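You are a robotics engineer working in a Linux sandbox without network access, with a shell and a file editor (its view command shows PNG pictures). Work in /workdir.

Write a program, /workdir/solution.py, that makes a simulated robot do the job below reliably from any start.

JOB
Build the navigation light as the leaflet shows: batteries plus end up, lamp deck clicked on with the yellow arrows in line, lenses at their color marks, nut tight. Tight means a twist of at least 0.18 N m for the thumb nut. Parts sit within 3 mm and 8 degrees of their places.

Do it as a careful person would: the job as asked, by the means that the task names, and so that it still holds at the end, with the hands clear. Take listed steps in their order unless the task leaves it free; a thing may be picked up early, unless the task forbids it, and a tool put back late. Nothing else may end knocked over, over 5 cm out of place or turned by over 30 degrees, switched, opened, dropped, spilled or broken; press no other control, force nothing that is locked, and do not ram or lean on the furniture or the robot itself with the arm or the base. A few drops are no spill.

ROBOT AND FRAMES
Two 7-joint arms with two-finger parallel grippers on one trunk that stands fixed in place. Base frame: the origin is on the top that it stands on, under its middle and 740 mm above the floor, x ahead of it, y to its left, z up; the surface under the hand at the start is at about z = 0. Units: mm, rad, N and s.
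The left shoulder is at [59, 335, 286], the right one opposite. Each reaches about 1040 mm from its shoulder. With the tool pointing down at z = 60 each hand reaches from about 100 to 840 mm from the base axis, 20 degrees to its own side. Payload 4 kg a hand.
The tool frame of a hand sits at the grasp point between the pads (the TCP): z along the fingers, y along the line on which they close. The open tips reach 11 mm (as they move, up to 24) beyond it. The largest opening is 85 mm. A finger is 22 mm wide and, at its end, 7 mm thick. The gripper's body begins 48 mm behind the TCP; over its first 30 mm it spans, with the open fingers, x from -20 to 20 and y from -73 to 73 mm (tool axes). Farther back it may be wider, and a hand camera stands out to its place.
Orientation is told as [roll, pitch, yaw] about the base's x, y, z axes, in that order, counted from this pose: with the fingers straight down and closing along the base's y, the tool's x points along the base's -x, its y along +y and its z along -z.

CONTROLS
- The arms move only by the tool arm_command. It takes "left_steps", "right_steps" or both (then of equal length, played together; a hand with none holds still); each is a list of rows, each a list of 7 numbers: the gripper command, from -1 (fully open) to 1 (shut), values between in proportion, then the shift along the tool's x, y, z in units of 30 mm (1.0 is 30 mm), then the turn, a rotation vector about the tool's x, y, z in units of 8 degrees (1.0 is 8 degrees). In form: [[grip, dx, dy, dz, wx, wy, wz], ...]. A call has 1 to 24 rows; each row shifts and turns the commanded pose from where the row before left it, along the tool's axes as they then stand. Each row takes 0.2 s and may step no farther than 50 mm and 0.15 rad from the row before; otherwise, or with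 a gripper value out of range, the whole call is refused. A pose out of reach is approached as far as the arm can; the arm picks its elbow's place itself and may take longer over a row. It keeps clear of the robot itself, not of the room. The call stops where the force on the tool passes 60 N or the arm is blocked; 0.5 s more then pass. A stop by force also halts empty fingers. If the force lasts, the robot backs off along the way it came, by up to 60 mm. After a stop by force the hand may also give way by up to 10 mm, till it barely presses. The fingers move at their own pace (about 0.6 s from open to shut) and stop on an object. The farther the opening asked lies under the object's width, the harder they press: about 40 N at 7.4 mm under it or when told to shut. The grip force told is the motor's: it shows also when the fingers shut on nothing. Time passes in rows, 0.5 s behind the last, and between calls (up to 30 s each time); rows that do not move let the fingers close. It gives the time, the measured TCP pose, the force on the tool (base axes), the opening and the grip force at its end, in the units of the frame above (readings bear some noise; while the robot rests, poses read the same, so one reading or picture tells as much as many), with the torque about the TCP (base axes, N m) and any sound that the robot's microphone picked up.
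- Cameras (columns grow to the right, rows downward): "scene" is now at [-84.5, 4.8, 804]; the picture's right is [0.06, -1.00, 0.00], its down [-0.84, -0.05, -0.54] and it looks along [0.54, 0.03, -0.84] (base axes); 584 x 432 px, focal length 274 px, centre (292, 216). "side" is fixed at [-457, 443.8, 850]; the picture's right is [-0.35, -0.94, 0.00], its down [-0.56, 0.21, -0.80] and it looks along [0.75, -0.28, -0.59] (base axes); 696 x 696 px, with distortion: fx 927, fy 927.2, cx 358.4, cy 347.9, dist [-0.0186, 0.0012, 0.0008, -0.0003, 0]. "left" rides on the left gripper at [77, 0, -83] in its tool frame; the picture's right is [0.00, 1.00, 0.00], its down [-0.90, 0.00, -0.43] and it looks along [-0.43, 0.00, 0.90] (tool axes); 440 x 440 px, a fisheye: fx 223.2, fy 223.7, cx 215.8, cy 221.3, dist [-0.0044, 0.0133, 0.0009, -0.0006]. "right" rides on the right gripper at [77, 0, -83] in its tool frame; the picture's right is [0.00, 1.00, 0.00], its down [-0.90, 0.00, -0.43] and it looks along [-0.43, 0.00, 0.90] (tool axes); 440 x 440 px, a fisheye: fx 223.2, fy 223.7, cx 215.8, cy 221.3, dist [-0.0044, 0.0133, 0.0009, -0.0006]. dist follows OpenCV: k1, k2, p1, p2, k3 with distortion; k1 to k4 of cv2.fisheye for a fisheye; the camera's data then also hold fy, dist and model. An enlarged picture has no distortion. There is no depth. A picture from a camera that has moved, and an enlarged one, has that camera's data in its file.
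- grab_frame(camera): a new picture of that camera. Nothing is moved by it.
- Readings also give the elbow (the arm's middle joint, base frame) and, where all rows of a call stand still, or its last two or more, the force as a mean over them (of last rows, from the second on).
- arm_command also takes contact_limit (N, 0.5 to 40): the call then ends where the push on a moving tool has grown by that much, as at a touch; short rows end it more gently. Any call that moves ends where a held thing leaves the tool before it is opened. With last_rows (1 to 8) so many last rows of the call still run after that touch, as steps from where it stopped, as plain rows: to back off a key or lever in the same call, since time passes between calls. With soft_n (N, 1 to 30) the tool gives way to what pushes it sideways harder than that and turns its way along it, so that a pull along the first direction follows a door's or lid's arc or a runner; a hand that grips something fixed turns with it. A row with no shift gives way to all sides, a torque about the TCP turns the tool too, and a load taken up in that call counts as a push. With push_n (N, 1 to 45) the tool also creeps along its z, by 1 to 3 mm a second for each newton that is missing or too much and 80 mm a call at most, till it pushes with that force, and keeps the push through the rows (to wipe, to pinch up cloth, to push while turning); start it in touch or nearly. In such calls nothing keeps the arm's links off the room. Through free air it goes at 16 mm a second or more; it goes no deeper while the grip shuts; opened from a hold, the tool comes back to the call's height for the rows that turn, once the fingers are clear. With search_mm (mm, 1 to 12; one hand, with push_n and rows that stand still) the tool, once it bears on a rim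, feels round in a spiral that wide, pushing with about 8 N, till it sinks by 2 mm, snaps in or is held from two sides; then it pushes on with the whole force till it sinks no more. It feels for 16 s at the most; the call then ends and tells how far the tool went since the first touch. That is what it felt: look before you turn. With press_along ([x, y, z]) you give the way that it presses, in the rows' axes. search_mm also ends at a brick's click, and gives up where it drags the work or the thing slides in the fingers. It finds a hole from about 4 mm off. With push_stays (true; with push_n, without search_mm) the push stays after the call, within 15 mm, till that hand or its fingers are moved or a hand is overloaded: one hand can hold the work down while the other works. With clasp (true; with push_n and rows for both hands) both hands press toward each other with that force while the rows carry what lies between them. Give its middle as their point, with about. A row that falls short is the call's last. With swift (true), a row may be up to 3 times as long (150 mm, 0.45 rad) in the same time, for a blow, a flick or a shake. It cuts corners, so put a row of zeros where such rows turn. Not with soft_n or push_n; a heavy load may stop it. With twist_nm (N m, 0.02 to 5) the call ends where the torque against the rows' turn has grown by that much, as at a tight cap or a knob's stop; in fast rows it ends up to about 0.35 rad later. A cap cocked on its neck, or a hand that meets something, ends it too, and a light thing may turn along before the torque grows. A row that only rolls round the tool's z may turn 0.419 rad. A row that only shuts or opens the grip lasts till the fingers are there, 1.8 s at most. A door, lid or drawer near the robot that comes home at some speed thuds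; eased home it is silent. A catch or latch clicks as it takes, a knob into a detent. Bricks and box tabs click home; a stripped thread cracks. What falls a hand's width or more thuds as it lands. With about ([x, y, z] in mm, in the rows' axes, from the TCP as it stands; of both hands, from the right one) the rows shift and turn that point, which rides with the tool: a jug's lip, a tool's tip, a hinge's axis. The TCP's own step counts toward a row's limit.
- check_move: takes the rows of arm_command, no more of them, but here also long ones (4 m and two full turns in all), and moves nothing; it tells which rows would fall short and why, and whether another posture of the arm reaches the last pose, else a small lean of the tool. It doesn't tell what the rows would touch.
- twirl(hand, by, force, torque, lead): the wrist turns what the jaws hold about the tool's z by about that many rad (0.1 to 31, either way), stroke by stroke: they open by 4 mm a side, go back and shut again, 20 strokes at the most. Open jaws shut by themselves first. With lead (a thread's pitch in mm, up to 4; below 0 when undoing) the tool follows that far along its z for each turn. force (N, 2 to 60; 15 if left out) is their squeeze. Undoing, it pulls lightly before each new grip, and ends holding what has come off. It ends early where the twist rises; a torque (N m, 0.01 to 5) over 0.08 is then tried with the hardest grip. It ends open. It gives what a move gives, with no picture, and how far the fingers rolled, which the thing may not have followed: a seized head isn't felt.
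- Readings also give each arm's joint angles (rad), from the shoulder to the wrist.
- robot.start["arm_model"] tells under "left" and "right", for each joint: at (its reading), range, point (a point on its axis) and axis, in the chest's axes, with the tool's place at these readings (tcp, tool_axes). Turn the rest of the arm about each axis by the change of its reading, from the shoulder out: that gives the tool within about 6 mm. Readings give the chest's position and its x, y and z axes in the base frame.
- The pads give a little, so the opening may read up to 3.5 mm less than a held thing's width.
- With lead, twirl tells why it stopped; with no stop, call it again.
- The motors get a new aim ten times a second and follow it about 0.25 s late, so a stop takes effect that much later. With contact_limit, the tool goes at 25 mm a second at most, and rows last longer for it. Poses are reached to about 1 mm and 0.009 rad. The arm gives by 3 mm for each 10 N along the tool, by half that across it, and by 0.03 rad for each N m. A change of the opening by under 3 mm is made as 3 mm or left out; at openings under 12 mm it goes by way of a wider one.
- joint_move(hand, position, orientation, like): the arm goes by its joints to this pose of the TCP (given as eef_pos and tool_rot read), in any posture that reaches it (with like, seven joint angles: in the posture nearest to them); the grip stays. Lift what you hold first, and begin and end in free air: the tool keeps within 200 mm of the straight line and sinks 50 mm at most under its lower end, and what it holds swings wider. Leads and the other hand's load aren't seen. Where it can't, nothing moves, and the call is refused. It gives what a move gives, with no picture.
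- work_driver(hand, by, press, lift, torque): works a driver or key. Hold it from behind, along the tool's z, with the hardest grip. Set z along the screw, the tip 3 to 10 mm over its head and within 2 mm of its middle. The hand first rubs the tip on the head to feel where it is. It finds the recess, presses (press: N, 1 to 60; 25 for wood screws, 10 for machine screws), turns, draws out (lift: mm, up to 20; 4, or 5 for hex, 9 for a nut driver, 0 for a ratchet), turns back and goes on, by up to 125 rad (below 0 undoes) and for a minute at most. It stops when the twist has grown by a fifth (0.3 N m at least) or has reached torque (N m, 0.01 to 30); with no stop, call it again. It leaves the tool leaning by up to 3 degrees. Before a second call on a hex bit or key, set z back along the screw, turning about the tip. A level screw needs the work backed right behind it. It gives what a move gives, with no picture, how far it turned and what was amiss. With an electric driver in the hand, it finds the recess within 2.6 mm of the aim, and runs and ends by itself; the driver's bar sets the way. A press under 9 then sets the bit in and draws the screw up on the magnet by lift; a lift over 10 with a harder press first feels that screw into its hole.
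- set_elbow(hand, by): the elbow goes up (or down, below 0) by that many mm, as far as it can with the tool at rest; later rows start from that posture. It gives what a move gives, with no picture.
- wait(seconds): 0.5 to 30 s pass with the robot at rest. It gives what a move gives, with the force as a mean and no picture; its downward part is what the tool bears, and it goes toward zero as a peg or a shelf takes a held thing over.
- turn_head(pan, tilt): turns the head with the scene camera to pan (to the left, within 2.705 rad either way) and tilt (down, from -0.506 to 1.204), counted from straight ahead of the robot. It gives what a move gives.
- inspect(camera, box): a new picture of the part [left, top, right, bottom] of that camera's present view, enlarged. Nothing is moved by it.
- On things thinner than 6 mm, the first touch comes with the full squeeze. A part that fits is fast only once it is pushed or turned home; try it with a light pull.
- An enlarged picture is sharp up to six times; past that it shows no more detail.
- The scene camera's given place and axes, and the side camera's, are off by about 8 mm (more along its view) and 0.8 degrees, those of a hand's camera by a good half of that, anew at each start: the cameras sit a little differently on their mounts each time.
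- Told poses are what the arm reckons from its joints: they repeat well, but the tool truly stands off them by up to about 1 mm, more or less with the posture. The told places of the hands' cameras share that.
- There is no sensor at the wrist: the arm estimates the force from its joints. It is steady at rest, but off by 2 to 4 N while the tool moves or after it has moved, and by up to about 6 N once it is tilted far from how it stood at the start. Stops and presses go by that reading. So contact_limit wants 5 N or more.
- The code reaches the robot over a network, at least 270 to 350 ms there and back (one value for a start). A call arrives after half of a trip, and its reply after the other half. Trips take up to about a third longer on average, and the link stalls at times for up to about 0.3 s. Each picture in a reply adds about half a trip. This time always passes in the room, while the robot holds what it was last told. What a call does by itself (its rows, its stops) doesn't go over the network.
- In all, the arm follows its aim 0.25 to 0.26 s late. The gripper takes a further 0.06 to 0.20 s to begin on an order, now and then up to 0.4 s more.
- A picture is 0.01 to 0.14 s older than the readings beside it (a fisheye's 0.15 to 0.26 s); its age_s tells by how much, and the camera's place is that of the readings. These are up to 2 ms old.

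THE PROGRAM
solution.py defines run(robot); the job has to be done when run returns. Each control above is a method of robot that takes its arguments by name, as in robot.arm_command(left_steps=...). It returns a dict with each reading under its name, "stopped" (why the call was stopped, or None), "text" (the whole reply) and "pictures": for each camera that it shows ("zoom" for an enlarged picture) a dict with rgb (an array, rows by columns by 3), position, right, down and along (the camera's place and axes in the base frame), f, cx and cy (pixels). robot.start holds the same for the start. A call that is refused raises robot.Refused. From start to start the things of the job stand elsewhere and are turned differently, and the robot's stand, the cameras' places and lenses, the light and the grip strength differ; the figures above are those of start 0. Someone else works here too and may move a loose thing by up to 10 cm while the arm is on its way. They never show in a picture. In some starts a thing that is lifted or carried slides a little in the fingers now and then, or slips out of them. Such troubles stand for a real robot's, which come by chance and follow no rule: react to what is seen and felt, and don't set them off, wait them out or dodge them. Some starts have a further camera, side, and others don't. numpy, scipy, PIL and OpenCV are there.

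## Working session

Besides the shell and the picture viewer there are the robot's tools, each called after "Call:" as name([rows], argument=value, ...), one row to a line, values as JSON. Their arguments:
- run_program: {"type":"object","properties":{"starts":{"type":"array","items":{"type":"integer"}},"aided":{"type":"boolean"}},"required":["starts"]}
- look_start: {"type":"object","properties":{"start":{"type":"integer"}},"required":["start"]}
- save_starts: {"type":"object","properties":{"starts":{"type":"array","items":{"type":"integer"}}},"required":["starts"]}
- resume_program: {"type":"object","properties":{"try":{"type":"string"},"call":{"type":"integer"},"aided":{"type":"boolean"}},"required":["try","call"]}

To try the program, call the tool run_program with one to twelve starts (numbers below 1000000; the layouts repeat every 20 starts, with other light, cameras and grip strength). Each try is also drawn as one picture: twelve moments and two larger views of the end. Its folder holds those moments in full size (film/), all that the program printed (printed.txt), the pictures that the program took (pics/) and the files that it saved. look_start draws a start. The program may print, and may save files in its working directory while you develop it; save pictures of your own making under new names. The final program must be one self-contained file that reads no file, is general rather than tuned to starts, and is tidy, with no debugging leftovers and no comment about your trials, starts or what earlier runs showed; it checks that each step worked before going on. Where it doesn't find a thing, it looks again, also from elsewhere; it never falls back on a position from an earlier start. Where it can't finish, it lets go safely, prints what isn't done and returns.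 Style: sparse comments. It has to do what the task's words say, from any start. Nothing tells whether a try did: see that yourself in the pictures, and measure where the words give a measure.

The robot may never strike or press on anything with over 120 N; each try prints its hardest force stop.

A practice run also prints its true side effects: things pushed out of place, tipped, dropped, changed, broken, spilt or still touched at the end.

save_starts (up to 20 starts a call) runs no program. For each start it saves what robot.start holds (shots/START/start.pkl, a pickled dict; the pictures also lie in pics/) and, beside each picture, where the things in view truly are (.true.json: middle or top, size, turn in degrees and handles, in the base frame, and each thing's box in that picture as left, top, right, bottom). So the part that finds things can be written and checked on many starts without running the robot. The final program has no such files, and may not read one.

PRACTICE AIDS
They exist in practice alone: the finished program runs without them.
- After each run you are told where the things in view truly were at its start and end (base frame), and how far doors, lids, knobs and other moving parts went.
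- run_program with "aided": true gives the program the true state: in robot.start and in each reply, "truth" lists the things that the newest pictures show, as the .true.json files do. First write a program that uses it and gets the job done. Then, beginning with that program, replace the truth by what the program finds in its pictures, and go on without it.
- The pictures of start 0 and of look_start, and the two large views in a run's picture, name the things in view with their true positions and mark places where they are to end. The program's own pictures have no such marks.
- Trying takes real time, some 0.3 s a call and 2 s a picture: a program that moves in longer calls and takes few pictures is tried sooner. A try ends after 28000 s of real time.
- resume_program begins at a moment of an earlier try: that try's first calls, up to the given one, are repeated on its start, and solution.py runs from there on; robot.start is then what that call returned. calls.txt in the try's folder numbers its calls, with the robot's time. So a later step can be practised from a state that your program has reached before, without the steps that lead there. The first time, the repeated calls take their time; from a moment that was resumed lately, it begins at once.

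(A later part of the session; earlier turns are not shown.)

Call:
run_program(starts=[44,46,47,48,49,51,53,55,56,57,58,59], aided=true)

```text
start 44: the program ran to its end; ended at 844 s after 391 calls; force stops 0; side effects: none; picture: runs/033_start44/film.png
truly, at the start (base frame, mm): light base middle [340.0, 55.0, 22.0], turned 86.0 degrees; battery middle [307.0, 413.0, 25.0], turned 79.0 degrees; battery middle [299.0, -45.0, 25.0], turned -102.0 degrees; battery middle [212.0, 102.0, 25.0], turned 0.0 degrees; battery middle [280.0, 344.0, 25.0], turned 154.0 degrees; seal ring middle [279.0, 248.0, 4.0], turned -101.0 degrees; lamp ring middle [249.0, 24.0, 10.0], turned 172.0 degrees; lens segment middle [418.0, 350.0, 18.0], turned -30.0 degrees; lens segment middle [205.0, 321.0, 18.0], turned 39.0 degrees; lens segment middle [137.0, 177.0, 18.0], turned 118.0 degrees; lid middle [320.0, -268.0, 8.0], turned 70.0 degrees; lamp deck middle [199.0, -93.0, 32.0], turned -140.0 degrees; thumb nut middle [390.0, -151.0, 8.0], turned 98.0 degrees; navigation light leaflet middle [599.0, 165.0, 133.0], turned -90.0 degrees; cell block middle [370.0, 218.0, 9.0], turned -90.0 degrees
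truly, at the end (base frame, mm): light base middle [338.0, 57.0, 22.0], turned 82.0 degrees; battery middle [346.0, 46.0, 43.0], turned -35.0 degrees; battery middle [348.0, 66.0, 43.0], turned -146.0 degrees; battery middle [327.0, 49.0, 43.0], turned -23.0 degrees; battery middle [330.0, 69.0, 43.0], turned 21.0 degrees; seal ring middle [337.0, 58.0, 28.0], turned -131.0 degrees; lamp ring middle [338.0, 58.0, 90.0], turned 144.0 degrees; lens segment middle [324.0, 42.0, 92.0], turned -132.0 degrees; lens segment middle [329.0, 78.0, 92.0], turned 115.0 degrees; lens segment middle [357.0, 56.0, 92.0], turned -8.0 degrees; lid middle [338.0, 58.0, 116.0], turned 38.0 degrees; lamp deck middle [338.0, 57.0, 84.0], turned 82.0 degrees; thumb nut middle [338.0, 57.0, 131.0], turned 18.0 degrees

start 46: the program ran to its end; ended at 125 s after 57 calls; force stops 0; side effects: none; picture: runs/033_start46/film.png
truly, at the start (base frame, mm): light base middle [337.0, -116.0, 22.0], turned 80.0 degrees; battery middle [492.0, -126.0, 25.0], turned -110.0 degrees; battery middle [492.0, 173.0, 25.0], turned -9.0 degrees; battery middle [315.0, 155.0, 25.0], turned -99.0 degrees; battery middle [318.0, -237.0, 25.0], turned -126.0 degrees; seal ring middle [243.0, 76.0, 4.0], turned 8.0 degrees; lamp ring middle [141.0, -248.0, 10.0], turned -175.0 degrees; lens segment middle [227.0, 243.0, 18.0], turned 62.0 degrees; lens segment middle [465.0, 38.0, 18.0], turned -80.0 degrees; lens segment middle [96.0, 249.0, 18.0], turned -54.0 degrees; lid middle [415.0, -348.0, 8.0], turned -177.0 degrees; lamp deck middle [144.0, -160.0, 32.0], turned 158.0 degrees; thumb nut middle [232.0, -382.0, 8.0], turned 70.0 degrees; cell block middle [370.0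, 118.0, 9.0], turned -90.0 degrees; navigation light leaflet middle [625.0, -91.0, 133.0], turned -89.0 degrees
truly, at the end (base frame, mm): light base middle [337.0, -116.0, 22.0], turned 80.0 degrees; battery middle [492.0, -126.0, 25.0], turned -110.0 degrees; battery middle [492.0, 173.0, 25.0], turned -9.0 degrees; battery middle [315.0, 155.0, 25.0], turned -99.0 degrees; battery middle [318.0, -237.0, 25.0], turned -126.0 degrees; seal ring middle [243.0, 76.0, 4.0], turned 8.0 degrees; lamp ring middle [141.0, -248.0, 10.0], turned -175.0 degrees; lens segment middle [227.0, 243.0, 18.0], turned 62.0 degrees; lens segment middle [465.0, 38.0, 18.0], turned -80.0 degrees; lens segment middle [96.0, 249.0, 18.0], turned -54.0 degrees; lid middle [415.0, -348.0, 8.0], turned -177.0 degrees; lamp deck middle [144.0, -160.0, 32.0], turned 158.0 degrees; thumb nut middle [232.0, -382.0, 8.0], turned 70.0 degrees
Not built in: battery, battery, battery, battery, seal ring, lamp deck, lamp ring, white lens, green lens, red lens, lid, thumb nut. Why: the left hand's camera could not be set right.

start 47: the program ran to its end; ended at 885 s after 405 calls; force stops 0; side effects: none; picture: runs/033_start47/film.png
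truly, at the start (base frame, mm): light base middle [317.0, 42.0, 22.0], turned 87.0 degrees; battery middle [364.0, 434.0, 25.0], turned -17.0 degrees; battery middle [434.0, 20.0, 25.0], turned 26.0 degrees; battery middle [483.0, 344.0, 25.0], turned 12.0 degrees; battery middle [194.0, 89.0, 25.0], turned 107.0 degrees; seal ring middle [222.0, 216.0, 4.0], turned -58.0 degrees; lamp ring middle [276.0, -334.0, 10.0], turned 146.0 degrees; lens segment middle [221.0, 29.0, 18.0], turned 52.0 degrees; lens segment middle [455.0, 134.0, 18.0], turned 59.0 degrees; lens segment middle [93.0, 110.0, 18.0], turned 160.0 degrees; lid middle [297.0, -88.0, 8.0], turned 33.0 degrees; lamp deck middle [147.0, -67.0, 32.0], turned -45.0 degrees; thumb nut middle [374.0, -196.0, 8.0], turned -86.0 degrees; navigation light leaflet middle [601.0, 26.0, 133.0], turned -90.0 degrees; cell block middle [370.0, 218.0, 9.0], turned -90.0 degrees
truly, at the end (base frame, mm): light base middle [317.0, 45.0, 22.0], turned 86.0 degrees; battery middle [326.0, 34.0, 43.0], turned -25.0 degrees; battery middle [306.0, 37.0, 43.0], turned 7.0 degrees; battery middle [308.0, 55.0, 43.0], turned -177.0 degrees; battery middle [327.0, 55.0, 43.0], turned 88.0 degrees; seal ring middle [317.0, 45.0, 28.0], turned -67.0 degrees; lamp ring middle [317.0, 45.0, 90.0], turned -140.0 degrees; lens segment middle [304.0, 28.0, 92.0], turned -128.0 degrees; lens segment middle [306.0, 63.0, 92.0], turned 121.0 degrees; lens segment middle [336.0, 44.0, 92.0], turned -2.0 degrees; lid middle [316.0, 45.0, 116.0], turned 69.0 degrees; lamp deck middle [317.0, 45.0, 84.0], turned 87.0 degrees; thumb nut middle [317.0, 45.0, 131.0], turned -136.0 degrees

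start 48: the program ran to its end; ended at 1162 s after 572 calls; force stops 0; side effects: none; picture: runs/033_start48/film.png
truly, at the start (base frame, mm): light base middle [340.0, -183.0, 22.0], turned 167.0 degrees; battery middle [458.0, -71.0, 25.0], turned -93.0 degrees; battery middle [311.0, 160.0, 25.0], turned 106.0 degrees; battery middle [374.0, -80.0, 25.0], turned 18.0 degrees; battery middle [249.0, -11.0, 25.0], turned -105.0 degrees; seal ring middle [186.0, 234.0, 4.0], turned -7.0 degrees; lamp ring middle [430.0, -237.0, 10.0], turned -179.0 degrees; lens segment middle [212.0, -67.0, 18.0], turned 85.0 degrees; lens segment middle [147.0, -8.0, 18.0], turned -107.0 degrees; lens segment middle [292.0, 69.0, 18.0], turned 14.0 degrees; lid middle [433.0, -309.0, 8.0], turned -89.0 degrees; lamp deck middle [184.0, -186.0, 32.0], turned 164.0 degrees; thumb nut middle [307.0, -368.0, 8.0], turned 140.0 degrees; cell block middle [370.0, 68.0, 9.0], turned -90.0 degrees; navigation light leaflet middle [624.0, -24.0, 133.0], turned -91.0 degrees
truly, at the end (base frame, mm): light base middle [340.0, -182.0, 22.0], turned 169.0 degrees; battery middle [347.0, -194.0, 43.0], turned -69.0 degrees; battery middle [329.0, -190.0, 43.0], turned 80.0 degrees; battery middle [332.0, -171.0, 43.0], turned 62.0 degrees; battery middle [352.0, -174.0, 43.0], turned 169.0 degrees; seal ring middle [341.0, -182.0, 28.0], turned 30.0 degrees; lamp ring middle [340.0, -183.0, 90.0], turned -160.0 degrees; lens segment middle [354.0, -198.0, 92.0], turned -46.0 degrees; lens segment middle [321.0, -190.0, 92.0], turned -160.0 degrees; lens segment middle [344.0, -164.0, 92.0], turned 77.0 degrees; lid middle [340.0, -183.0, 116.0], turned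 -71.0 degrees; lamp deck middle [340.0, -182.0, 84.0], turned 168.0 degrees; thumb nut middle [340.0, -182.0, 131.0], turned 2.0 degrees

start 49: the program ran to its end; ended at 945 s after 442 calls; force stops 0; side effects: none; picture: runs/033_start49/film.png
truly, at the start (base frame, mm): light base middle [379.0, 75.0, 22.0], turned 91.0 degrees; battery middle [334.0, 155.0, 25.0], turned -97.0 degrees; battery middle [463.0, 159.0, 25.0], turned 157.0 degrees; battery middle [194.0, 458.0, 25.0], turned 136.0 degrees; battery middle [490.0, -49.0, 25.0], turned -95.0 degrees; seal ring middle [336.0, -76.0, 4.0], turned 98.0 degrees; lamp ring middle [435.0, -35.0, 10.0], turned -23.0 degrees; lens segment middle [289.0, 387.0, 18.0], turned 51.0 degrees; lens segment middle [283.0, 251.0, 18.0], turned -123.0 degrees; lens segment middle [445.0, 488.0, 18.0], turned -1.0 degrees; lid middle [437.0, -119.0, 8.0], turned -76.0 degrees; lamp deck middle [220.0, 29.0, 32.0], turned -134.0 degrees; thumb nut middle [515.0, -161.0, 8.0], turned -99.0 degrees; cell block middle [420.0, 268.0, 9.0], turned -90.0 degrees; navigation light leaflet middle [627.0, 167.0, 133.0], turned -87.0 degrees
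truly, at the end (base frame, mm): light base middle [377.0, 77.0, 22.0], turned 89.0 degrees; battery middle [388.0, 86.0, 43.0], turned -113.0 degrees; battery middle [368.0, 68.0, 43.0], turned 141.0 degrees; battery middle [368.0, 86.0, 43.0], turned 88.0 degrees; battery middle [387.0, 67.0, 43.0], turned 138.0 degrees; seal ring middle [377.0, 78.0, 28.0], turned 89.0 degrees; lamp ring middle [377.0, 77.0, 90.0], turned -24.0 degrees; lens segment middle [365.0, 60.0, 92.0], turned -126.0 degrees; lens segment middle [366.0, 96.0, 92.0], turned 123.0 degrees; lens segment middle [397.0, 76.0, 92.0], turned -2.0 degrees; lid middle [377.0, 78.0, 116.0], turned -82.0 degrees; lamp deck middle [377.0, 77.0, 84.0], turned 89.0 degrees; thumb nut middle [377.0, 77.0, 131.0], turned 136.0 degrees

start 51: the program ran to its end; ended at 970 s after 443 calls; force stops 0; side effects: none; picture: runs/033_start51/film.png
truly, at the start (base frame, mm): light base middle [332.0, -7.0, 22.0], turned -63.0 degrees; battery middle [234.0, 137.0, 25.0], turned -172.0 degrees; battery middle [229.0, 12.0, 25.0], turned 112.0 degrees; battery middle [188.0, 181.0, 25.0], turned -48.0 degrees; battery middle [336.0, -109.0, 25.0], turned 163.0 degrees; seal ring middle [485.0, 329.0, 4.0], turned 65.0 degrees; lamp ring middle [401.0, -103.0, 10.0], turned -21.0 degrees; lens segment middle [407.0, 249.0, 18.0], turned 45.0 degrees; lens segment middle [144.0, -24.0, 18.0], turned -109.0 degrees; lens segment middle [159.0, 306.0, 18.0], turned 108.0 degrees; lid middle [260.0, -135.0, 8.0], turned 47.0 degrees; lamp deck middle [123.0, -134.0, 32.0], turned -37.0 degrees; thumb nut middle [253.0, -293.0, 8.0], turned 160.0 degrees; navigation light leaflet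 middle [553.0, 18.0, 133.0], turned -87.0 degrees; cell block middle [320.0, 168.0, 9.0], turned -90.0 degrees
truly, at the end (base frame, mm): light base middle [340.0, -2.0, 22.0], turned -90.0 degrees; battery middle [350.0, -12.0, 43.0], turned 62.0 degrees; battery middle [350.0, 8.0, 43.0], turned 79.0 degrees; battery middle [331.0, 8.0, 43.0], turned -114.0 degrees; battery middle [331.0, -11.0, 43.0], turned 128.0 degrees; seal ring middle [340.0, -1.0, 28.0], turned -32.0 degrees; lamp ring middle [340.0, -2.0, 90.0], turned -44.0 degrees; lens segment middle [353.0, 15.0, 92.0], turned 53.0 degrees; lens segment middle [350.0, -21.0, 92.0], turned -61.0 degrees; lens segment middle [321.0, -1.0, 92.0], turned 176.0 degrees; lid middle [340.0, -2.0, 116.0], turned 22.0 degrees; lamp deck middle [340.0, -2.0, 84.0], turned -94.0 degrees; thumb nut middle [340.0, -2.0, 131.0], turned -77.0 degrees

start 53: the program ran to its end; ended at 886 s after 399 calls; force stops 0; side effects: none; picture: runs/033_start53/film.png
truly, at the start (base frame, mm): light base middle [329.0, -84.0, 22.0], turned 178.0 degrees; battery middle [73.0, 100.0, 25.0], turned 40.0 degrees; battery middle [434.0, -52.0, 25.0], turned -48.0 degrees; battery middle [268.0, -193.0, 25.0], turned -151.0 degrees; battery middle [291.0, 5.0, 25.0], turned -80.0 degrees; seal ring middle [291.0, 112.0, 4.0], turned 72.0 degrees; lamp ring middle [364.0, -237.0, 10.0], turned 152.0 degrees; lens segment middle [239.0, -23.0, 18.0], turned 51.0 degrees; lens segment middle [206.0, 36.0, 18.0], turned 138.0 degrees; lens segment middle [180.0, 198.0, 18.0], turned -151.0 degrees; lid middle [295.0, -279.0, 8.0], turned 160.0 degrees; lamp deck middle [179.0, -175.0, 32.0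], turned 107.0 degrees; thumb nut middle [433.0, -244.0, 8.0], turned -150.0 degrees; navigation light leaflet middle [599.0, 38.0, 133.0], turned -81.0 degrees; cell block middle [370.0, 118.0, 9.0], turned -90.0 degrees
truly, at the end (base frame, mm): light base middle [330.0, -82.0, 22.0], turned 176.0 degrees; battery middle [321.0, -91.0, 43.0], turned -119.0 degrees; battery middle [339.0, -93.0, 43.0], turned -37.0 degrees; battery middle [341.0, -73.0, 43.0], turned -130.0 degrees; battery middle [321.0, -72.0, 43.0], turned -29.0 degrees; seal ring middle [330.0, -83.0, 28.0], turned 20.0 degrees; lamp ring middle [330.0, -82.0, 90.0], turned 177.0 degrees; lens segment middle [347.0, -95.0, 92.0], turned -37.0 degrees; lens segment middle [311.0, -92.0, 92.0], turned -150.0 degrees; lens segment middle [331.0, -63.0, 92.0], turned 85.0 degrees; lid middle [330.0, -82.0, 116.0], turned -175.0 degrees; lamp deck middle [330.0, -82.0, 84.0], turned 176.0 degrees; thumb nut middle [330.0, -82.0, 131.0], turned 159.0 degrees

start 55: the program did not end by itself; ended at 66 s after 32 calls; force stops 0; side effects: none; picture: runs/033_start55/film.png
truly, at the start (base frame, mm): light base middle [270.0, -2.0, 22.0], turned 90.0 degrees; battery middle [369.0, -134.0, 25.0], turned -72.0 degrees; battery middle [253.0, 297.0, 25.0], turned -70.0 degrees; battery middle [197.0, 92.0, 25.0], turned -159.0 degrees; battery middle [235.0, 75.0, 25.0], turned 92.0 degrees; seal ring middle [291.0, -174.0, 4.0], turned -179.0 degrees; lamp ring middle [398.0, 23.0, 10.0], turned 37.0 degrees; lens segment middle [404.0, -26.0, 18.0], turned 53.0 degrees; lens segment middle [83.0, 195.0, 18.0], turned 16.0 degrees; lens segment middle [406.0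, 131.0, 18.0], turned -36.0 degrees; lid middle [129.0, -21.0, 8.0], turned 20.0 degrees; lamp deck middle [132.0, -196.0, 32.0], turned -147.0 degrees; thumb nut middle [305.0, -272.0, 8.0], turned 33.0 degrees; navigation light leaflet middle [562.0, -107.0, 133.0], turned -94.0 degrees; cell block middle [320.0, 168.0, 9.0], turned -90.0 degrees
truly, at the end (base frame, mm): light base middle [270.0, -2.0, 22.0], turned 90.0 degrees; battery middle [369.0, -134.0, 25.0], turned -72.0 degrees; battery middle [253.0, 297.0, 25.0], turned -70.0 degrees; battery middle [197.0, 92.0, 25.0], turned -159.0 degrees; battery middle [235.0, 75.0, 25.0], turned 92.0 degrees; seal ring middle [291.0, -174.0, 4.0], turned -179.0 degrees; lamp ring middle [398.0, 23.0, 10.0], turned 37.0 degrees; lens segment middle [404.0, -26.0, 18.0], turned 53.0 degrees; lens segment middle [83.0, 195.0, 18.0], turned 16.0 degrees; lens segment middle [406.0, 131.0, 18.0], turned -36.0 degrees; lid middle [129.0, -21.0, 8.0], turned 20.0 degrees; lamp deck middle [132.0, -196.0, 32.0], turned -147.0 degrees; thumb nut middle [305.0, -272.0, 8.0], turned 33.0 degrees; cell block middle [320.0, 168.0, 9.0], turned -90.0 degrees; navigation light leaflet middle [562.0, -107.0, 133.0], turned -94.0 degrees

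start 56: the program ran to its end; ended at 903 s after 420 calls; force stops 0; side effects: none; picture: runs/033_start56/film.png
truly, at the start (base frame, mm): light base middle [364.0, -65.0, 22.0], turned -174.0 degrees; battery middle [369.0, 118.0, 25.0], turned -160.0 degrees; battery middle [103.0, -104.0, 25.0], turned 13.0 degrees; battery middle [168.0, 217.0, 25.0], turned 69.0 degrees; battery middle [399.0, 164.0, 25.0], turned 154.0 degrees; seal ring middle [195.0, 83.0, 4.0], turned -21.0 degrees; lamp ring middle [250.0, -366.0, 10.0], turned 83.0 degrees; lens segment middle [386.0, 295.0, 18.0], turned 131.0 degrees; lens segment middle [236.0, 166.0, 18.0], turned 155.0 degrees; lens segment middle [335.0, 357.0, 18.0], turned 126.0 degrees; lid middle [94.0, -211.0, 8.0], turned -170.0 degrees; lamp deck middle [226.0, -102.0, 32.0], turned 177.0 degrees; thumb nut middle [295.0, -209.0, 8.0], turned -19.0 degrees; navigation light leaflet middle [565.0, 23.0, 133.0], turned -95.0 degrees; cell block middle [320.0, 168.0, 9.0], turned -90.0 degrees
truly, at the end (base frame, mm): light base middle [360.0, -64.0, 22.0], turned -174.0 degrees; battery middle [351.0, -74.0, 43.0], turned 170.0 degrees; battery middle [349.0, -56.0, 43.0], turned -86.0 degrees; battery middle [371.0, -73.0, 43.0], turned 8.0 degrees; battery middle [369.0, -54.0, 43.0], turned 104.0 degrees; seal ring middle [359.0, -64.0, 28.0], turned -49.0 degrees; lamp ring middle [359.0, -64.0, 90.0], turned 57.0 degrees; lens segment middle [378.0, -75.0, 92.0], turned -28.0 degrees; lens segment middle [343.0, -78.0, 92.0], turned -142.0 degrees; lens segment middle [358.0, -45.0, 92.0], turned 95.0 degrees; lid middle [359.0, -64.0, 116.0], turned -156.0 degrees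; lamp deck middle [360.0, -64.0, 84.0], turned -174.0 degrees; thumb nut middle [360.0, -64.0, 131.0], turned -79.0 degrees

start 57: the program ran to its end; ended at 125 s after 57 calls; force stops 0; side effects: none; picture: runs/033_start57/film.png
truly, at the start (base frame, mm): light base middle [315.0, -29.0, 22.0], turned 92.0 degrees; battery middle [415.0, -16.0, 25.0], turned 23.0 degrees; battery middle [397.0, -99.0, 25.0], turned -17.0 degrees; battery middle [193.0, -10.0, 25.0], turned 77.0 degrees; battery middle [341.0, 236.0, 25.0], turned -60.0 degrees; seal ring middle [231.0, 84.0, 4.0], turned -12.0 degrees; lamp ring middle [358.0, -168.0, 10.0], turned 40.0 degrees; lens segment middle [420.0, 189.0, 18.0], turned 179.0 degrees; lens segment middle [345.0, 309.0, 18.0], turned -147.0 degrees; lens segment middle [252.0, 197.0, 18.0], turned -147.0 degrees; lid middle [205.0, -321.0, 8.0], turned 70.0 degrees; lamp deck middle [116.0, -51.0, 32.0], turned -1.0 degrees; thumb nut middle [375.0, -214.0, 8.0], turned -149.0 degrees; navigation light leaflet middle [593.0, -3.0, 133.0], turned -86.0 degrees; cell block middle [370.0, 118.0, 9.0], turned -90.0 degrees
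truly, at the end (base frame, mm): light base middle [315.0, -29.0, 22.0], turned 92.0 degrees; battery middle [415.0, -16.0, 25.0], turned 23.0 degrees; battery middle [397.0, -99.0, 25.0], turned -17.0 degrees; battery middle [193.0, -10.0, 25.0], turned 77.0 degrees; battery middle [341.0, 236.0, 25.0], turned -60.0 degrees; seal ring middle [231.0, 84.0, 4.0], turned -12.0 degrees; lamp ring middle [358.0, -168.0, 10.0], turned 40.0 degrees; lens segment middle [420.0, 189.0, 18.0], turned 179.0 degrees; lens segment middle [345.0, 309.0, 18.0], turned -147.0 degrees; lens segment middle [252.0, 197.0, 18.0], turned -147.0 degrees; lid middle [205.0, -321.0, 8.0], turned 70.0 degrees; lamp deck middle [116.0, -51.0, 32.0], turned -1.0 degrees; thumb nut middle [375.0, -214.0, 8.0], turned -149.0 degrees
Not built in: battery, battery, battery, battery, seal ring, lamp deck, lamp ring, white lens, green lens, red lens, lid, thumb nut. Why: the left hand's camera could not be set right.

start 58: the program ran to its end; ended at 2058 s after 990 calls; force stops 0; side effects: none; picture: runs/033_start58/film.png
truly, at the start (base frame, mm): light base middle [259.0, -53.0, 22.0], turned -76.0 degrees; battery middle [383.0, 290.0, 25.0], turned 0.0 degrees; battery middle [368.0, 14.0, 25.0], turned 113.0 degrees; battery middle [434.0, 22.0, 25.0], turned 134.0 degrees; battery middle [208.0, 366.0, 25.0], turned 57.0 degrees; seal ring middle [292.0, 303.0, 4.0], turned 108.0 degrees; lamp ring middle [246.0, -244.0, 10.0], turned 68.0 degrees; lens segment middle [291.0, 74.0, 18.0], turned -25.0 degrees; lens segment middle [422.0, 401.0, 18.0], turned -135.0 degrees; lens segment middle [271.0, 200.0, 18.0], turned 106.0 degrees; lid middle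 [381.0, -229.0, 8.0], turned -173.0 degrees; lamp deck middle [61.0, -124.0, 32.0], turned -160.0 degrees; thumb nut middle [276.0, -355.0, 8.0], turned 130.0 degrees; navigation light leaflet middle [593.0, 88.0, 133.0], turned -97.0 degrees; cell block middle [370.0, 168.0, 9.0], turned -90.0 degrees
truly, at the end (base frame, mm): light base middle [259.0, -53.0, 22.0], turned -76.0 degrees; battery middle [247.0, -46.0, 43.0], turned -91.0 degrees; battery middle [266.0, -41.0, 43.0], turned 51.0 degrees; battery middle [252.0, -64.0, 43.0], turned 154.0 degrees; battery middle [271.0, -60.0, 43.0], turned 86.0 degrees; seal ring middle [258.0, -53.0, 28.0], turned 41.0 degrees; lamp ring middle [259.0, -53.0, 90.0], turned 102.0 degrees; lens segment middle [236.0, -41.0, 101.0], turned -26.0 degrees; lens segment middle [274.0, -68.0, 92.0], turned -43.0 degrees; lens segment middle [233.0, -59.0, 94.0], turned -166.0 degrees; lid middle [381.0, -229.0, 8.0], turned -173.0 degrees; lamp deck middle [259.0, -53.0, 84.0], turned -77.0 degrees; thumb nut middle [276.0, -355.0, 8.0], turned 130.0 degrees
Not built in: red lens, lid, thumb nut. Why: the red lens is nowhere to be seen.

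start 59: the program ran to its end; ended at 877 s after 399 calls; force stops 0; side effects: none; picture: runs/033_start59/film.png
truly, at the start (base frame, mm): light base middle [340.0, -66.0, 22.0], turned -103.0 degrees; battery middle [341.0, 286.0, 25.0], turned -42.0 degrees; battery middle [368.0, 245.0, 25.0], turned -168.0 degrees; battery middle [120.0, 37.0, 25.0], turned 123.0 degrees; battery middle [435.0, 69.0, 25.0], turned -18.0 degrees; seal ring middle [198.0, -108.0, 4.0], turned -2.0 degrees; lamp ring middle [453.0, -6.0, 10.0], turned 40.0 degrees; lens segment middle [456.0, -150.0, 18.0], turned 81.0 degrees; lens segment middle [169.0, 16.0, 18.0], turned 152.0 degrees; lens segment middle [281.0, 67.0, 18.0], turned -20.0 degrees; lid middle [337.0, -348.0, 8.0], turned 8.0 degrees; lamp deck middle [283.0, -217.0, 32.0], turned -158.0 degrees; thumb nut middle [376.0, -163.0, 8.0], turned -65.0 degrees; navigation light leaflet middle [613.0, -31.0, 133.0], turned -88.0 degrees; cell block middle [370.0, 118.0, 9.0], turned -90.0 degrees
truly, at the end (base frame, mm): light base middle [342.0, -70.0, 22.0], turned -123.0 degrees; battery middle [356.0, -67.0, 43.0], turned -11.0 degrees; battery middle [329.0, -73.0, 43.0], turned 124.0 degrees; battery middle [345.0, -83.0, 43.0], turned 65.0 degrees; battery middle [340.0, -56.0, 43.0], turned -55.0 degrees; seal ring middle [343.0, -69.0, 28.0], turned -11.0 degrees; lamp ring middle [342.0, -70.0, 90.0], turned 6.0 degrees; lens segment middle [362.0, -62.0, 92.0], turned 22.0 degrees; lens segment middle [342.0, -91.0, 92.0], turned -90.0 degrees; lens segment middle [326.0, -59.0, 92.0], turned 147.0 degrees; lid middle [342.0, -70.0, 116.0], turned 73.0 degrees; lamp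 deck middle [342.0, -70.0, 84.0], turned -123.0 degrees; thumb nut middle [342.0, -70.0, 131.0], turned -137.0 degrees
```

```bash
cd /workdir; cat runs/033_start55/printed.txt | tail -20; ls runs/033_start55; tail -22 runs/033_start55/log.txt | cut -c1-250; for s in 46 57; do echo == $s; grep -v "^  #" runs/033_start$s/log.txt | cut -c1-260; done
```

```text
calls.txt
film
film.png
log.txt
o013_scene_stock.jpg
o025_left_stock.jpg
o026_left_measure.jpg
pics
printed.txt
solution.py
v007_scene.pkl
v008_scene.pkl
v009_scene.pkl
v010_scene.pkl
v011_scene.pkl
v012_scene.pkl
v013_scene.pkl
v014_scene.pkl
v015_scene.pkl
v016_scene.pkl
v017_scene.pkl
v018_scene.pkl
v019_scene.pkl
v020_scene.pkl
v021_scene.pkl
v022_scene.pkl
v023_scene.pkl
v025_left.pkl
v026_left.pkl
v028_left.pkl
v030_left.pkl
  #4 [8.4] joint r  p[510.8, -329.5, 643.8] r[0.747, -0.302, -1.258] F[-1.8, 2.3, -4.0] Tz-0.37 w85.0/0.1  
leaflet (477.6 -105.7 0.0|y175.0 t0.0)
   seen battery 1.05 (374.5 -139.6 -0.0|y0.0 t0.0) was None
   seen green lens 1.04 (62.6 184.1 0.0|y16.6 t0.0) was None
   seen battery 1.04 (253.6 294.0 -0.0|y-0.0 t0.0) was None
   seen battery 0.99 (198.5 87.5 0.0|y-0.0 t0.0) was None
   seen battery 0.98 (237.7 71.1 -0.0|y-0.0 t0.0) was None
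   seen base 0.93 (273.6 -6.7 0.0|y-179.4 t0.0) was None
   seen cell block 0.92 (322.8 165.4 0.0|y90.5 t0.0) was None
   seen thumb nut 0.92 (310.8 -280.0 0.0|y-0.0 t0.0) was None
   seen red lens 0.90 (397.3 -47.7 0.0|y53.1 t0.0) was None
   seen lid 0.87 (130.7 -26.4 0.0|y-0.0 t0.0) was None
   seen seal ring 0.87 (296.5 -180.2 0.0|y0.0 t0.0) was None
   seen lamp deck 0.78 (158.7 -250.9 30.4|y115.6 t88.5) was None
   seen white lens 0.77 (394.9 139.1 0.0|y-36.1 t0.0) was None
   seen lamp ring 0.68 (403.4 19.0 0.0|y-0.0 t0.0) was None
  #24 [48.0] joint l  p[305.5, 31.2, 212.3] r[-0.002, 0.004, 0.876] F[1.0, -0.4, 0.5] Tz0.1 w85.0/0.0  
   seen base 0.75 (265.8 -0.5 0.0|y179.8 t0.0) was (273.6 -6.7 0.0|y-179.4 t0.0)
   measure base 0.62 (264.9 -0.2 0.0|y179.2 t0.0) was (265.8 -0.5 0.0|y179.8 t0.0) TRUE d[-4.2  1.5  0.3] y90.0 t0
  #27 [52.1] joint l  p[272.8, 5.3, 92.1] r[0.005, 0.0, 0.524] F[0.7, -0.5, 1.4] Tz0.1 w85.0/0.0  
  #29 [58.1] joint l  p[229.8, 60.4, 82.7] r[0.003, 0.0, 2.098] F[0.3, -0.4, 2.1] Tz0.0 w85.0/0.2  
  #31 [64.2] joint l  p[247.9, -10.3, 132.2] r[0.004, 0.0, -2.616] F[-0.6, 1.2, 0.5] Tz0.01 w85.0/0.1  
== 46
leaflet (544.0 -89.4 0.0|y-177.3 t0.0)
   seen battery 1.07 (327.2 -232.9 -0.0|y-0.0 t0.0) was None
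   seen green lens 0.99 (472.1 68.3 0.0|y-79.5 t0.0) was None
   seen battery 0.98 (503.7 185.0 -0.0|y0.0 t0.0) was None
   seen lid 0.91 (426.1 -343.7 0.0|y-0.0 t0.0) was None
   seen red lens 0.91 (223.3 233.8 0.0|y62.5 t0.0) was None
   seen battery 0.90 (504.6 -119.4 -0.0|y0.0 t0.0) was None
   seen thumb nut 0.90 (240.6 -378.1 0.0|y-0.0 t0.0) was None
   seen base 0.89 (346.3 -110.1 0.0|y169.5 t0.0) was None
   seen white lens 0.86 (87.9 273.3 0.0|y-53.6 t0.0) was None
   seen seal ring 0.86 (249.9 84.2 0.0|y0.0 t0.0) was None
   seen battery 0.80 (322.8 164.9 0.0|y0.0 t0.0) was None
   seen cell block 0.78 (378.8 126.0 0.0|y-89.8 t0.0) was None
   seen lamp ring 0.71 (147.9 -244.3 0.0|y-0.0 t0.0) was None
   seen lamp deck 0.65 (123.1 -201.0 30.4|y59.9 t88.5) was None
   seen base 0.97 (339.9 -104.8 -0.0|y169.3 t0.0) was (346.3 -110.1 0.0|y169.5 t0.0)
   measure base 0.95 (339.7 -105.4 -0.0|y168.8 t0.0) was (339.9 -104.8 -0.0|y169.3 t0.0) TRUE d[ 2.9 11.2  0.2] y80.0 t0
calibrated left q0.38 (340.9 -104.9 -0.0|y171.2 t0.0) [((0.06), (0.76)), ((0.12), (0.61)), ((0.11), (0.17)), ((0.41), (0.16)), ((0.73), (0.17))] [ 3.34 -2.13 -2.85] [-13.36  -3.24 -33.86]
   seen base 0.97 (339.7 -104.8 -0.0|y169.3 t0.0) was (340.9 -104.9 -0.0|y171.2 t0.0)
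   measure base 0.96 (339.5 -105.2 -0.0|y168.9 t0.0) was (339.7 -104.8 -0.0|y169.3 t0.0) TRUE d[ 2.7 11.2  0.2] y80.0 t0
calibrated left q0.38 (340.5 -104.9 -0.0|y171.3 t0.0) [((0.04), (0.78)), ((0.33), (0.72)), ((0.18), (0.19)), ((0.21), (0.16)), ((0.16), (0.15))] [ 3.55 -1.78 -2.31] [-10.09  -2.23 -36.84]
   seen base 0.95 (339.9 -104.7 -0.0|y169.3 t0.0) was (340.5 -104.9 -0.0|y171.3 t0.0)
   measure base 0.95 (339.8 -105.2 -0.0|y168.9 t0.0) was (339.9 -104.7 -0.0|y169.3 t0.0) TRUE d[ 2.9 11.3  0.2] y80.0 t0
calibrated left q0.39 (340.7 -104.8 -0.0|y171.3 t0.0) [((0.04), (0.77)), ((0.23), (0.7)), ((0.3), (0.18)), ((0.57), (0.16)), ((0.68), (0.16))] [ 3.01 -1.04 -2.46] [ -7.73   0.11 -36.57]
GAVE UP the left hand's camera could not be set right
END 124.8 187
== 57
leaflet (507.2 -3.7 0.0|y-175.0 t0.0)
   seen battery 1.05 (417.2 -7.9 -0.0|y0.0 t0.0) was None
   seen battery 1.05 (399.6 -91.0 -0.0|y0.0 t0.0) was None
   seen battery 1.00 (340.4 244.6 -0.0|y-0.0 t0.0) was None
   seen battery 1.00 (193.8 -3.5 -0.0|y0.0 t0.0) was None
   seen cell block 0.96 (370.5 126.2 0.0|y90.4 t0.0) was None
   seen base 0.95 (316.3 -21.8 0.0|y-177.7 t0.0) was None
   seen white lens 0.94 (267.6 215.6 -0.0|y-146.7 t0.0) was None
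   seen lid 0.93 (208.1 -314.9 0.0|y0.0 t0.0) was None
   seen red lens 0.93 (441.9 197.3 -0.0|y178.6 t0.0) was None
   seen thumb nut 0.92 (378.3 -207.3 0.0|y-0.0 t0.0) was None
   seen seal ring 0.91 (230.9 90.8 -0.0|y0.0 t0.0) was None
   seen green lens 0.90 (361.8 329.2 -0.0|y-147.1 t0.0) was None
   seen lamp deck 0.78 (125.1 7.4 30.4|y-98.9 t88.5) was None
   seen lamp ring 0.63 (360.3 -160.7 -0.0|y-0.0 t0.0) was None
   seen base 0.89 (314.4 -37.5 0.0|y-178.4 t0.0) was (316.3 -21.8 0.0|y-177.7 t0.0)
   measure base 0.85 (314.2 -37.1 0.0|y-178.3 t0.0) was (314.4 -37.5 0.0|y-178.4 t0.0) TRUE d[-0.6 -8.5  0.3] y92.0 t0
calibrated left q0.52 (313.7 -30.9 0.0|y179.4 t0.0) [((0.06), (0.82)), ((0.19), (0.8)), ((0.76), (0.81)), ((0.08), (0.17)), ((0.51), (0.2))] [7.02 4.4  7.29] [  9.03 -23.33  34.09]
   seen base 0.91 (314.4 -37.1 0.0|y-178.5 t0.0) was (313.7 -30.9 0.0|y179.4 t0.0)
   measure base 0.84 (314.3 -37.1 0.0|y-178.3 t0.0) was (314.4 -37.1 0.0|y-178.5 t0.0) TRUE d[-0.6 -8.1  0.3] y92.0 t0
calibrated left q0.58 (313.7 -30.4 0.0|y179.8 t0.0) [((0.05), (0.87)), ((0.04), (0.87)), ((0.38), (0.85)), ((0.14), (0.18)), ((0.34), (0.23))] [5.85 5.2  7.31] [ 11.14 -15.05  31.68]
   seen base 0.89 (314.3 -37.3 0.0|y-178.7 t0.0) was (313.7 -30.4 0.0|y179.8 t0.0)
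   measure base 0.85 (314.2 -37.1 0.0|y-178.4 t0.0) was (314.3 -37.3 0.0|y-178.7 t0.0) TRUE d[-0.7 -8.3  0.3] y92.0 t0
calibrated left q0.54 (313.8 -30.7 0.0|y179.4 t0.0) [((0.04), (0.85)), ((0.11), (0.86)), ((0.62), (0.83)), ((0.13), (0.17)), ((0.6), (0.23))] [6.48 4.44 7.16] [  8.41 -20.58  36.39]
GAVE UP the left hand's camera could not be set right
END 124.5 208
```

```bash
cd /workdir; python dev/sum.py 033_start44 033_start47 033_start48 033_start49 033_start51 033_start53 033_start56 033_start59 | cut -c1-330
```

```text
== 033_start44 END 843.5 1181 
  #140 SETBACK the fingers missed the seal ring
  #141 search seal ring [279.84 247.61   4.  ]
  #171 pick lamp deck right False cost 2.22 tool (212.9 -108.8 30.8|y151.4 t60.5) goal (250.0 -120.0 0.0|y0.0 t0.0)
  #277 green lens FEEL at 4.6
  seal ['q0.86 z36.9 t16.2', 'q0.92 z24.4 t1.2', 'snap@0.1'] 
  nut h6.0 h6.0 2.3(77,-43) 2.3(77,-173) 2.29(77,61) 0.91(78,27) 0.22(81,25) 0.19(82,18) 
  conf .87 .83 .76 .79 .80 .34 .74 .62 .58 .83 .72 
  low ['#141 seal ring 0.03']
== 033_start47 END 884.8 1271 
  #141 SETBACK the fingers met something over the seal ring
  #142 search seal ring [222.04 215.25   4.  ]
  #178 pick lamp deck left False cost 5.29 tool (169.2 -49.7 37.4|y37.3 t34.5) goal (220.0 -210.0 0.0|y0.0 t0.0)
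  #333 lid FEEL at 23.9
  seal ['q0.91 z33.0 t7.9', 'q0.87 z25.6 t3.0', 'snap@-0.7'] 
  nut h5.9 h5.9 2.31(81,-173) 2.3(81,62) 2.3(80,-73) 0.52(82,-97) 0.69(83,-134) 0.07(86,-136) 
  conf .90 .89 .76 .80 .76 .37 .70 .67 .66 .78 .81 
  low ['#142 seal ring 0.03']
== 033_start48 END 1161.6 1610 
  #151 pick lamp deck right False cost 2.61 tool (171.9 -206.6 37.4|y-113.4 t34.5) goal (235.0 210.0 0.0|y0.0 t0.0)
  #176 stopped in row 4 (right hand): the held thing left the tool; the commanded pose is now the measured one 
  #176 SETBACK the lamp deck slipped out of the hand
  #176 search lamp deck [235.32 209.17  54.8 ]
  #177 pick lamp deck right False cost 4.73 tool (215.1 287.4 42.6|y-62.9 t10.5) goal (250.4 201.1 10.4|y150.0 t20.0)
  #196 search lamp deck [252.6  200.05  52.  ]
  #294 SETBACK the green lens is not in its seat
  #294 search green lens [ 338.99 -184.37   68.24]
  #342 heard: thud
  #342 pick green lens left False cost 4.76 tool (188.2 114.6 26.0|y-134.4 t45.0) goal (231.4 19.3 0.0|y30.0 t0.0)
  #346 search green lens [179.2  105.5    6.14]
  #348 pick green lens left False cost 3.88 tool (183.5 118.8 26.0|y-134.7 t45.0) goal (231.4 19.3 0.0|y30.0 t0.0)
  #351 search green lens [174.53 109.69   6.14]
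  #353 pick green lens left False cost 3.87 tool (183.8 118.8 26.0|y-134.9 t45.0) goal (231.4 19.3 0.0|y30.0 t0.0)
  #356 search green lens [174.78 109.69   6.14]
  #358 pick green lens left False cost 3.91 tool (183.5 118.7 26.0|y-134.8 t45.0) goal (231.4 19.3 0.0|y30.0 t0.0)
  #361 search green lens [174.47 109.65   6.14]
  #363 pick green lens left False cost 3.91 tool (183.8 118.8 26.0|y-134.7 t45.0) goal (231.4 19.3 0.0|y30.0 t0.0)
  #366 search green lens [174.83 109.71   6.14]
  #368 pick green lens left False cost 3.91 tool (183.6 118.6 26.0|y-134.8 t45.0) goal (231.4 19.3 0.0|y30.0 t0.0)
  #371 search green lens [174.57 109.52   6.14]
  #373 pick green lens left False cost 3.90 tool (183.4 118.7 26.0|y-134.7 t45.0) goal (231.4 19.3 0.0|y30.0 t0.0)
  #376 search green lens [174.37 109.6    6.14]
  #378 SETBACK the green lens does not keep its place
  #378 pick green lens left False cost 3.90 tool (183.5 118.8 26.0|y-134.6 t45.0) goal (231.4 19.3 0.0|y30.0 t0.0)
  #381 search green lens [174.57 109.71   6.14]
  #383 pick green lens left False cost 3.89 tool (183.4 118.9 26.0|y-134.7 t45.0) goal (231.4 19.3 0.0|y30.0 t0.0)
  #386 search green lens [174.42 109.79   6.14]
  #388 pick green lens left False cost 3.88 tool (183.8 118.6 26.0|y-134.8 t45.0) goal (231.4 19.3 0.0|y30.0 t0.0)
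  #391 search green lens [174.78 109.56   6.14]
  #393 pick green lens left False cost 3.88 tool (183.5 118.7 26.0|y-134.8 t45.0) goal (231.4 19.3 0.0|y30.0 t0.0)
  #402 REFUSED joint_move it found no way there; nothing moved
  #402 SETBACK joint_move was refused: it found no way there; nothing moved
  #402 REFUSED joint_move it found no way there; nothing moved
  #403 stopped (left hand): the held thing left the tool; the commanded pose is now the measured one heard: thud | stopped (left hand): t
  #403 heard: thud 
  #403 search green lens [173.74 109.95 138.  ]
  #404 pick green lens right False cost 4.29 tool (305.9 102.7 26.0|y164.9 t45.0) goal (268.6 19.3 0.0|y150.0 t0.0)
  #487 pick thumb nut right False cost 0.97 tool (305.8 -365.2 27.2|y-140.0 t20.0) goal (265.0 0.0 0.0|y0.0 t0.0)
  seal ['q0.98 z24.1 t2.6', 'snap@-0.8'] 
  nut h6.0 h6.0 2.3(164,-68) 2.3(164,161) 2.3(163,42) 1.05(165,7) 0.41(166,2) 0.11(169,2) 
  conf .87 .90 .89 .71 .77 .45 .81 .29 .12 .08 .59 .72 .79 .81 
  low ['#196 lamp deck 0.00', '#346 green lens 0.43', '#351 green lens 0.42', '#356 green lens 0.42', '#361 green lens 0.40', '#366 green lens 0.42', '#371 green lens 0.42', '#376 green lens 0.43', '#381 green lens 0.40', '#386 green lens 0.41', '#391 green lens 0.41', '#396 green lens 0.50']
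== 033_start49 END 945.1 1381 
  #46 search battery None
  #132 pick battery left False cost 1.43 tool (199.0 461.0 55.2|y-160.0 t18.0) goal (220.0 -120.0 0.0|y0.0 t0.0)
  #191 pick lamp deck right False cost 3.93 tool (233.2 12.9 37.4|y-52.6 t34.5) goal (280.0 -75.0 0.0|y0.0 t0.0)
  #317 pick red lens left True cost 3.66 tool (300.9 384.5 48.0|y-58.9 t0.0) goal (378.9 74.0 74.6|y-123.3 t0.0)
  #338 red lens FEEL at 4.5
  #362 lid FEEL at 18.8
  seal ['q0.84 z25.4 t2.8', 'snap@-0.1'] 
  nut h5.9 h5.9 2.3(83,144) 2.3(83,8) 2.3(83,-127) 1.53(84,157) 0.21(85,149) 0.47(88,146) 0.7(89,136) 
  conf .88 .82 .94 .60 .74 .28 .42 .76 .70 .63 .81 .75 
  low ['#25 base 0.50', '#37 base 0.53']
== 033_start51 END 969.6 1323 
  #139 SETBACK the fingers missed the seal ring
  #141 search seal ring [485.33 327.41   4.  ]
  #170 pick lamp deck left False cost 3.29 tool (142.9 -113.5 40.3|y-135.8 t22.5) goal (385.0 -282.2 10.4|y-90.0 t20.0)
  #234 pick white lens left False cost 2.31 tool (175.7 311.7 44.3|y-162.4 t35.0) goal (229.7 58.3 0.0|y120.0 t0.0)
  #265 white lens FEEL at 4.6
  #343 stopped (left hand): the held thing left the tool; the commanded pose is now the measured one heard: thud | stopped (left hand): t
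  #343 heard: thud 
  #343 SETBACK the thumb nut slipped out of the hand
  #343 search thumb nut [ 264.86 -272.49   79.6 ]
  #347 pick thumb nut left False cost 2.46 tool (350.3 -275.9 23.9|y58.4 t45.0) goal (216.2 53.5 12.8|y60.0 t90.0)
  #362 pick thumb nut left False cost 6.07 tool (228.7 75.1 26.3|y-120.0 t45.0) goal (220.0 60.0 0.0|y0.0 t0.0)
  seal ['q0.88 z36.6 t15.3', 'q0.82 z25.4 t4.2', 'snap@0.7'] 
  nut h6.2 h6.2 2.3(-82,-179) 2.29(-83,52) 1.83(-86,-54) 0.73(-91,-75) 0.36(-89,-75) 0.47(-90,-77) 
  conf .85 .86 .74 .51 .76 .44 .73 .62 .61 .81 .73 
  low ['#24 base 0.52', '#141 seal ring 0.00']
== 033_start53 END 885.4 1231 
  #166 pick lamp deck right False cost 1.97 tool (156.1 -176.2 34.2|y-170.8 t46.5) goal (280.0 300.0 0.0|y0.0 t0.0)
  #170 search lamp deck [ 178.31 -172.59   31.75]
  #173 pick lamp deck left False cost 2.27 tool (156.5 -178.2 30.8|y10.7 t58.5) goal (280.0 300.0 0.0|y0.0 t0.0)
  seal ['q0.93 z33.4 t8.9', 'q1.04 z24.2 t0.6', 'snap@-1.3'] 
  nut h5.6 h5.6 2.29(174,-118) 2.3(173,106) 2.3(173,-26) 2.3(173,-158) 0.87(174,168) 0.23(175,158) 0.21(176,159) 
  conf .91 .84 .81 .63 .78 .39 .77 .61 .64 .76 .76 
  low ['#170 lamp deck 0.49']
== 033_start56 END 902.7 1210 
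  #173 pick lamp deck right False cost 2.02 tool (218.4 -123.7 30.8|y108.7 t60.5) goal (220.0 15.0 0.0|y0.0 t0.0)
  #216 pick lamp ring right False cost 1.44 tool (254.7 -365.6 27.2|y180.0 t20.0) goal (265.0 15.0 0.0|y0.0 t0.0)
  seal ['q1.01 z36.4 t15.0', 'q0.91 z37.4 t14.8', 'q0.96 z23.9 t0.9', 'snap@-1.6'] 
  nut h10.3 h5.6 2.29(-179,-10) 2.29(-178,-136) 2.3(-179,89) 2.29(-179,-34) 0.98(-178,-78) 0.22(-175,-79) 0.3(-174,-79) 
  conf .85 .95 .74 .92 .82 .48 .81 .63 .72 .79 .77 
  low []
== 033_start59 END 877.0 1259 
  #153 pick lamp deck right False cost 2.48 tool (289.6 -236.1 34.1|y124.8 t49.6) goal (220.0 -195.0 0.0|y0.0 t0.0)
  #157 search lamp deck [ 282.93 -214.61   31.75]
  #159 pick lamp deck right False cost 2.54 tool (287.2 -239.0 30.8|y133.5 t60.5) goal (220.0 -195.0 0.0|y0.0 t0.0)
  seal ['q0.86 z24.1 t1.0', 'snap@0.1'] 
  nut h5.7 h5.7 2.3(-129,-73) 2.29(-129,155) 2.3(-129,23) 2.23(-129,-102) 0.27(-127,-109) 0.63(-127,-138) 0.08(-123,-137) 
  conf .89 .80 .61 .77 .73 .43 .66 .56 .61 .76 .75 
  low ['#157 lamp deck 0.50']
```

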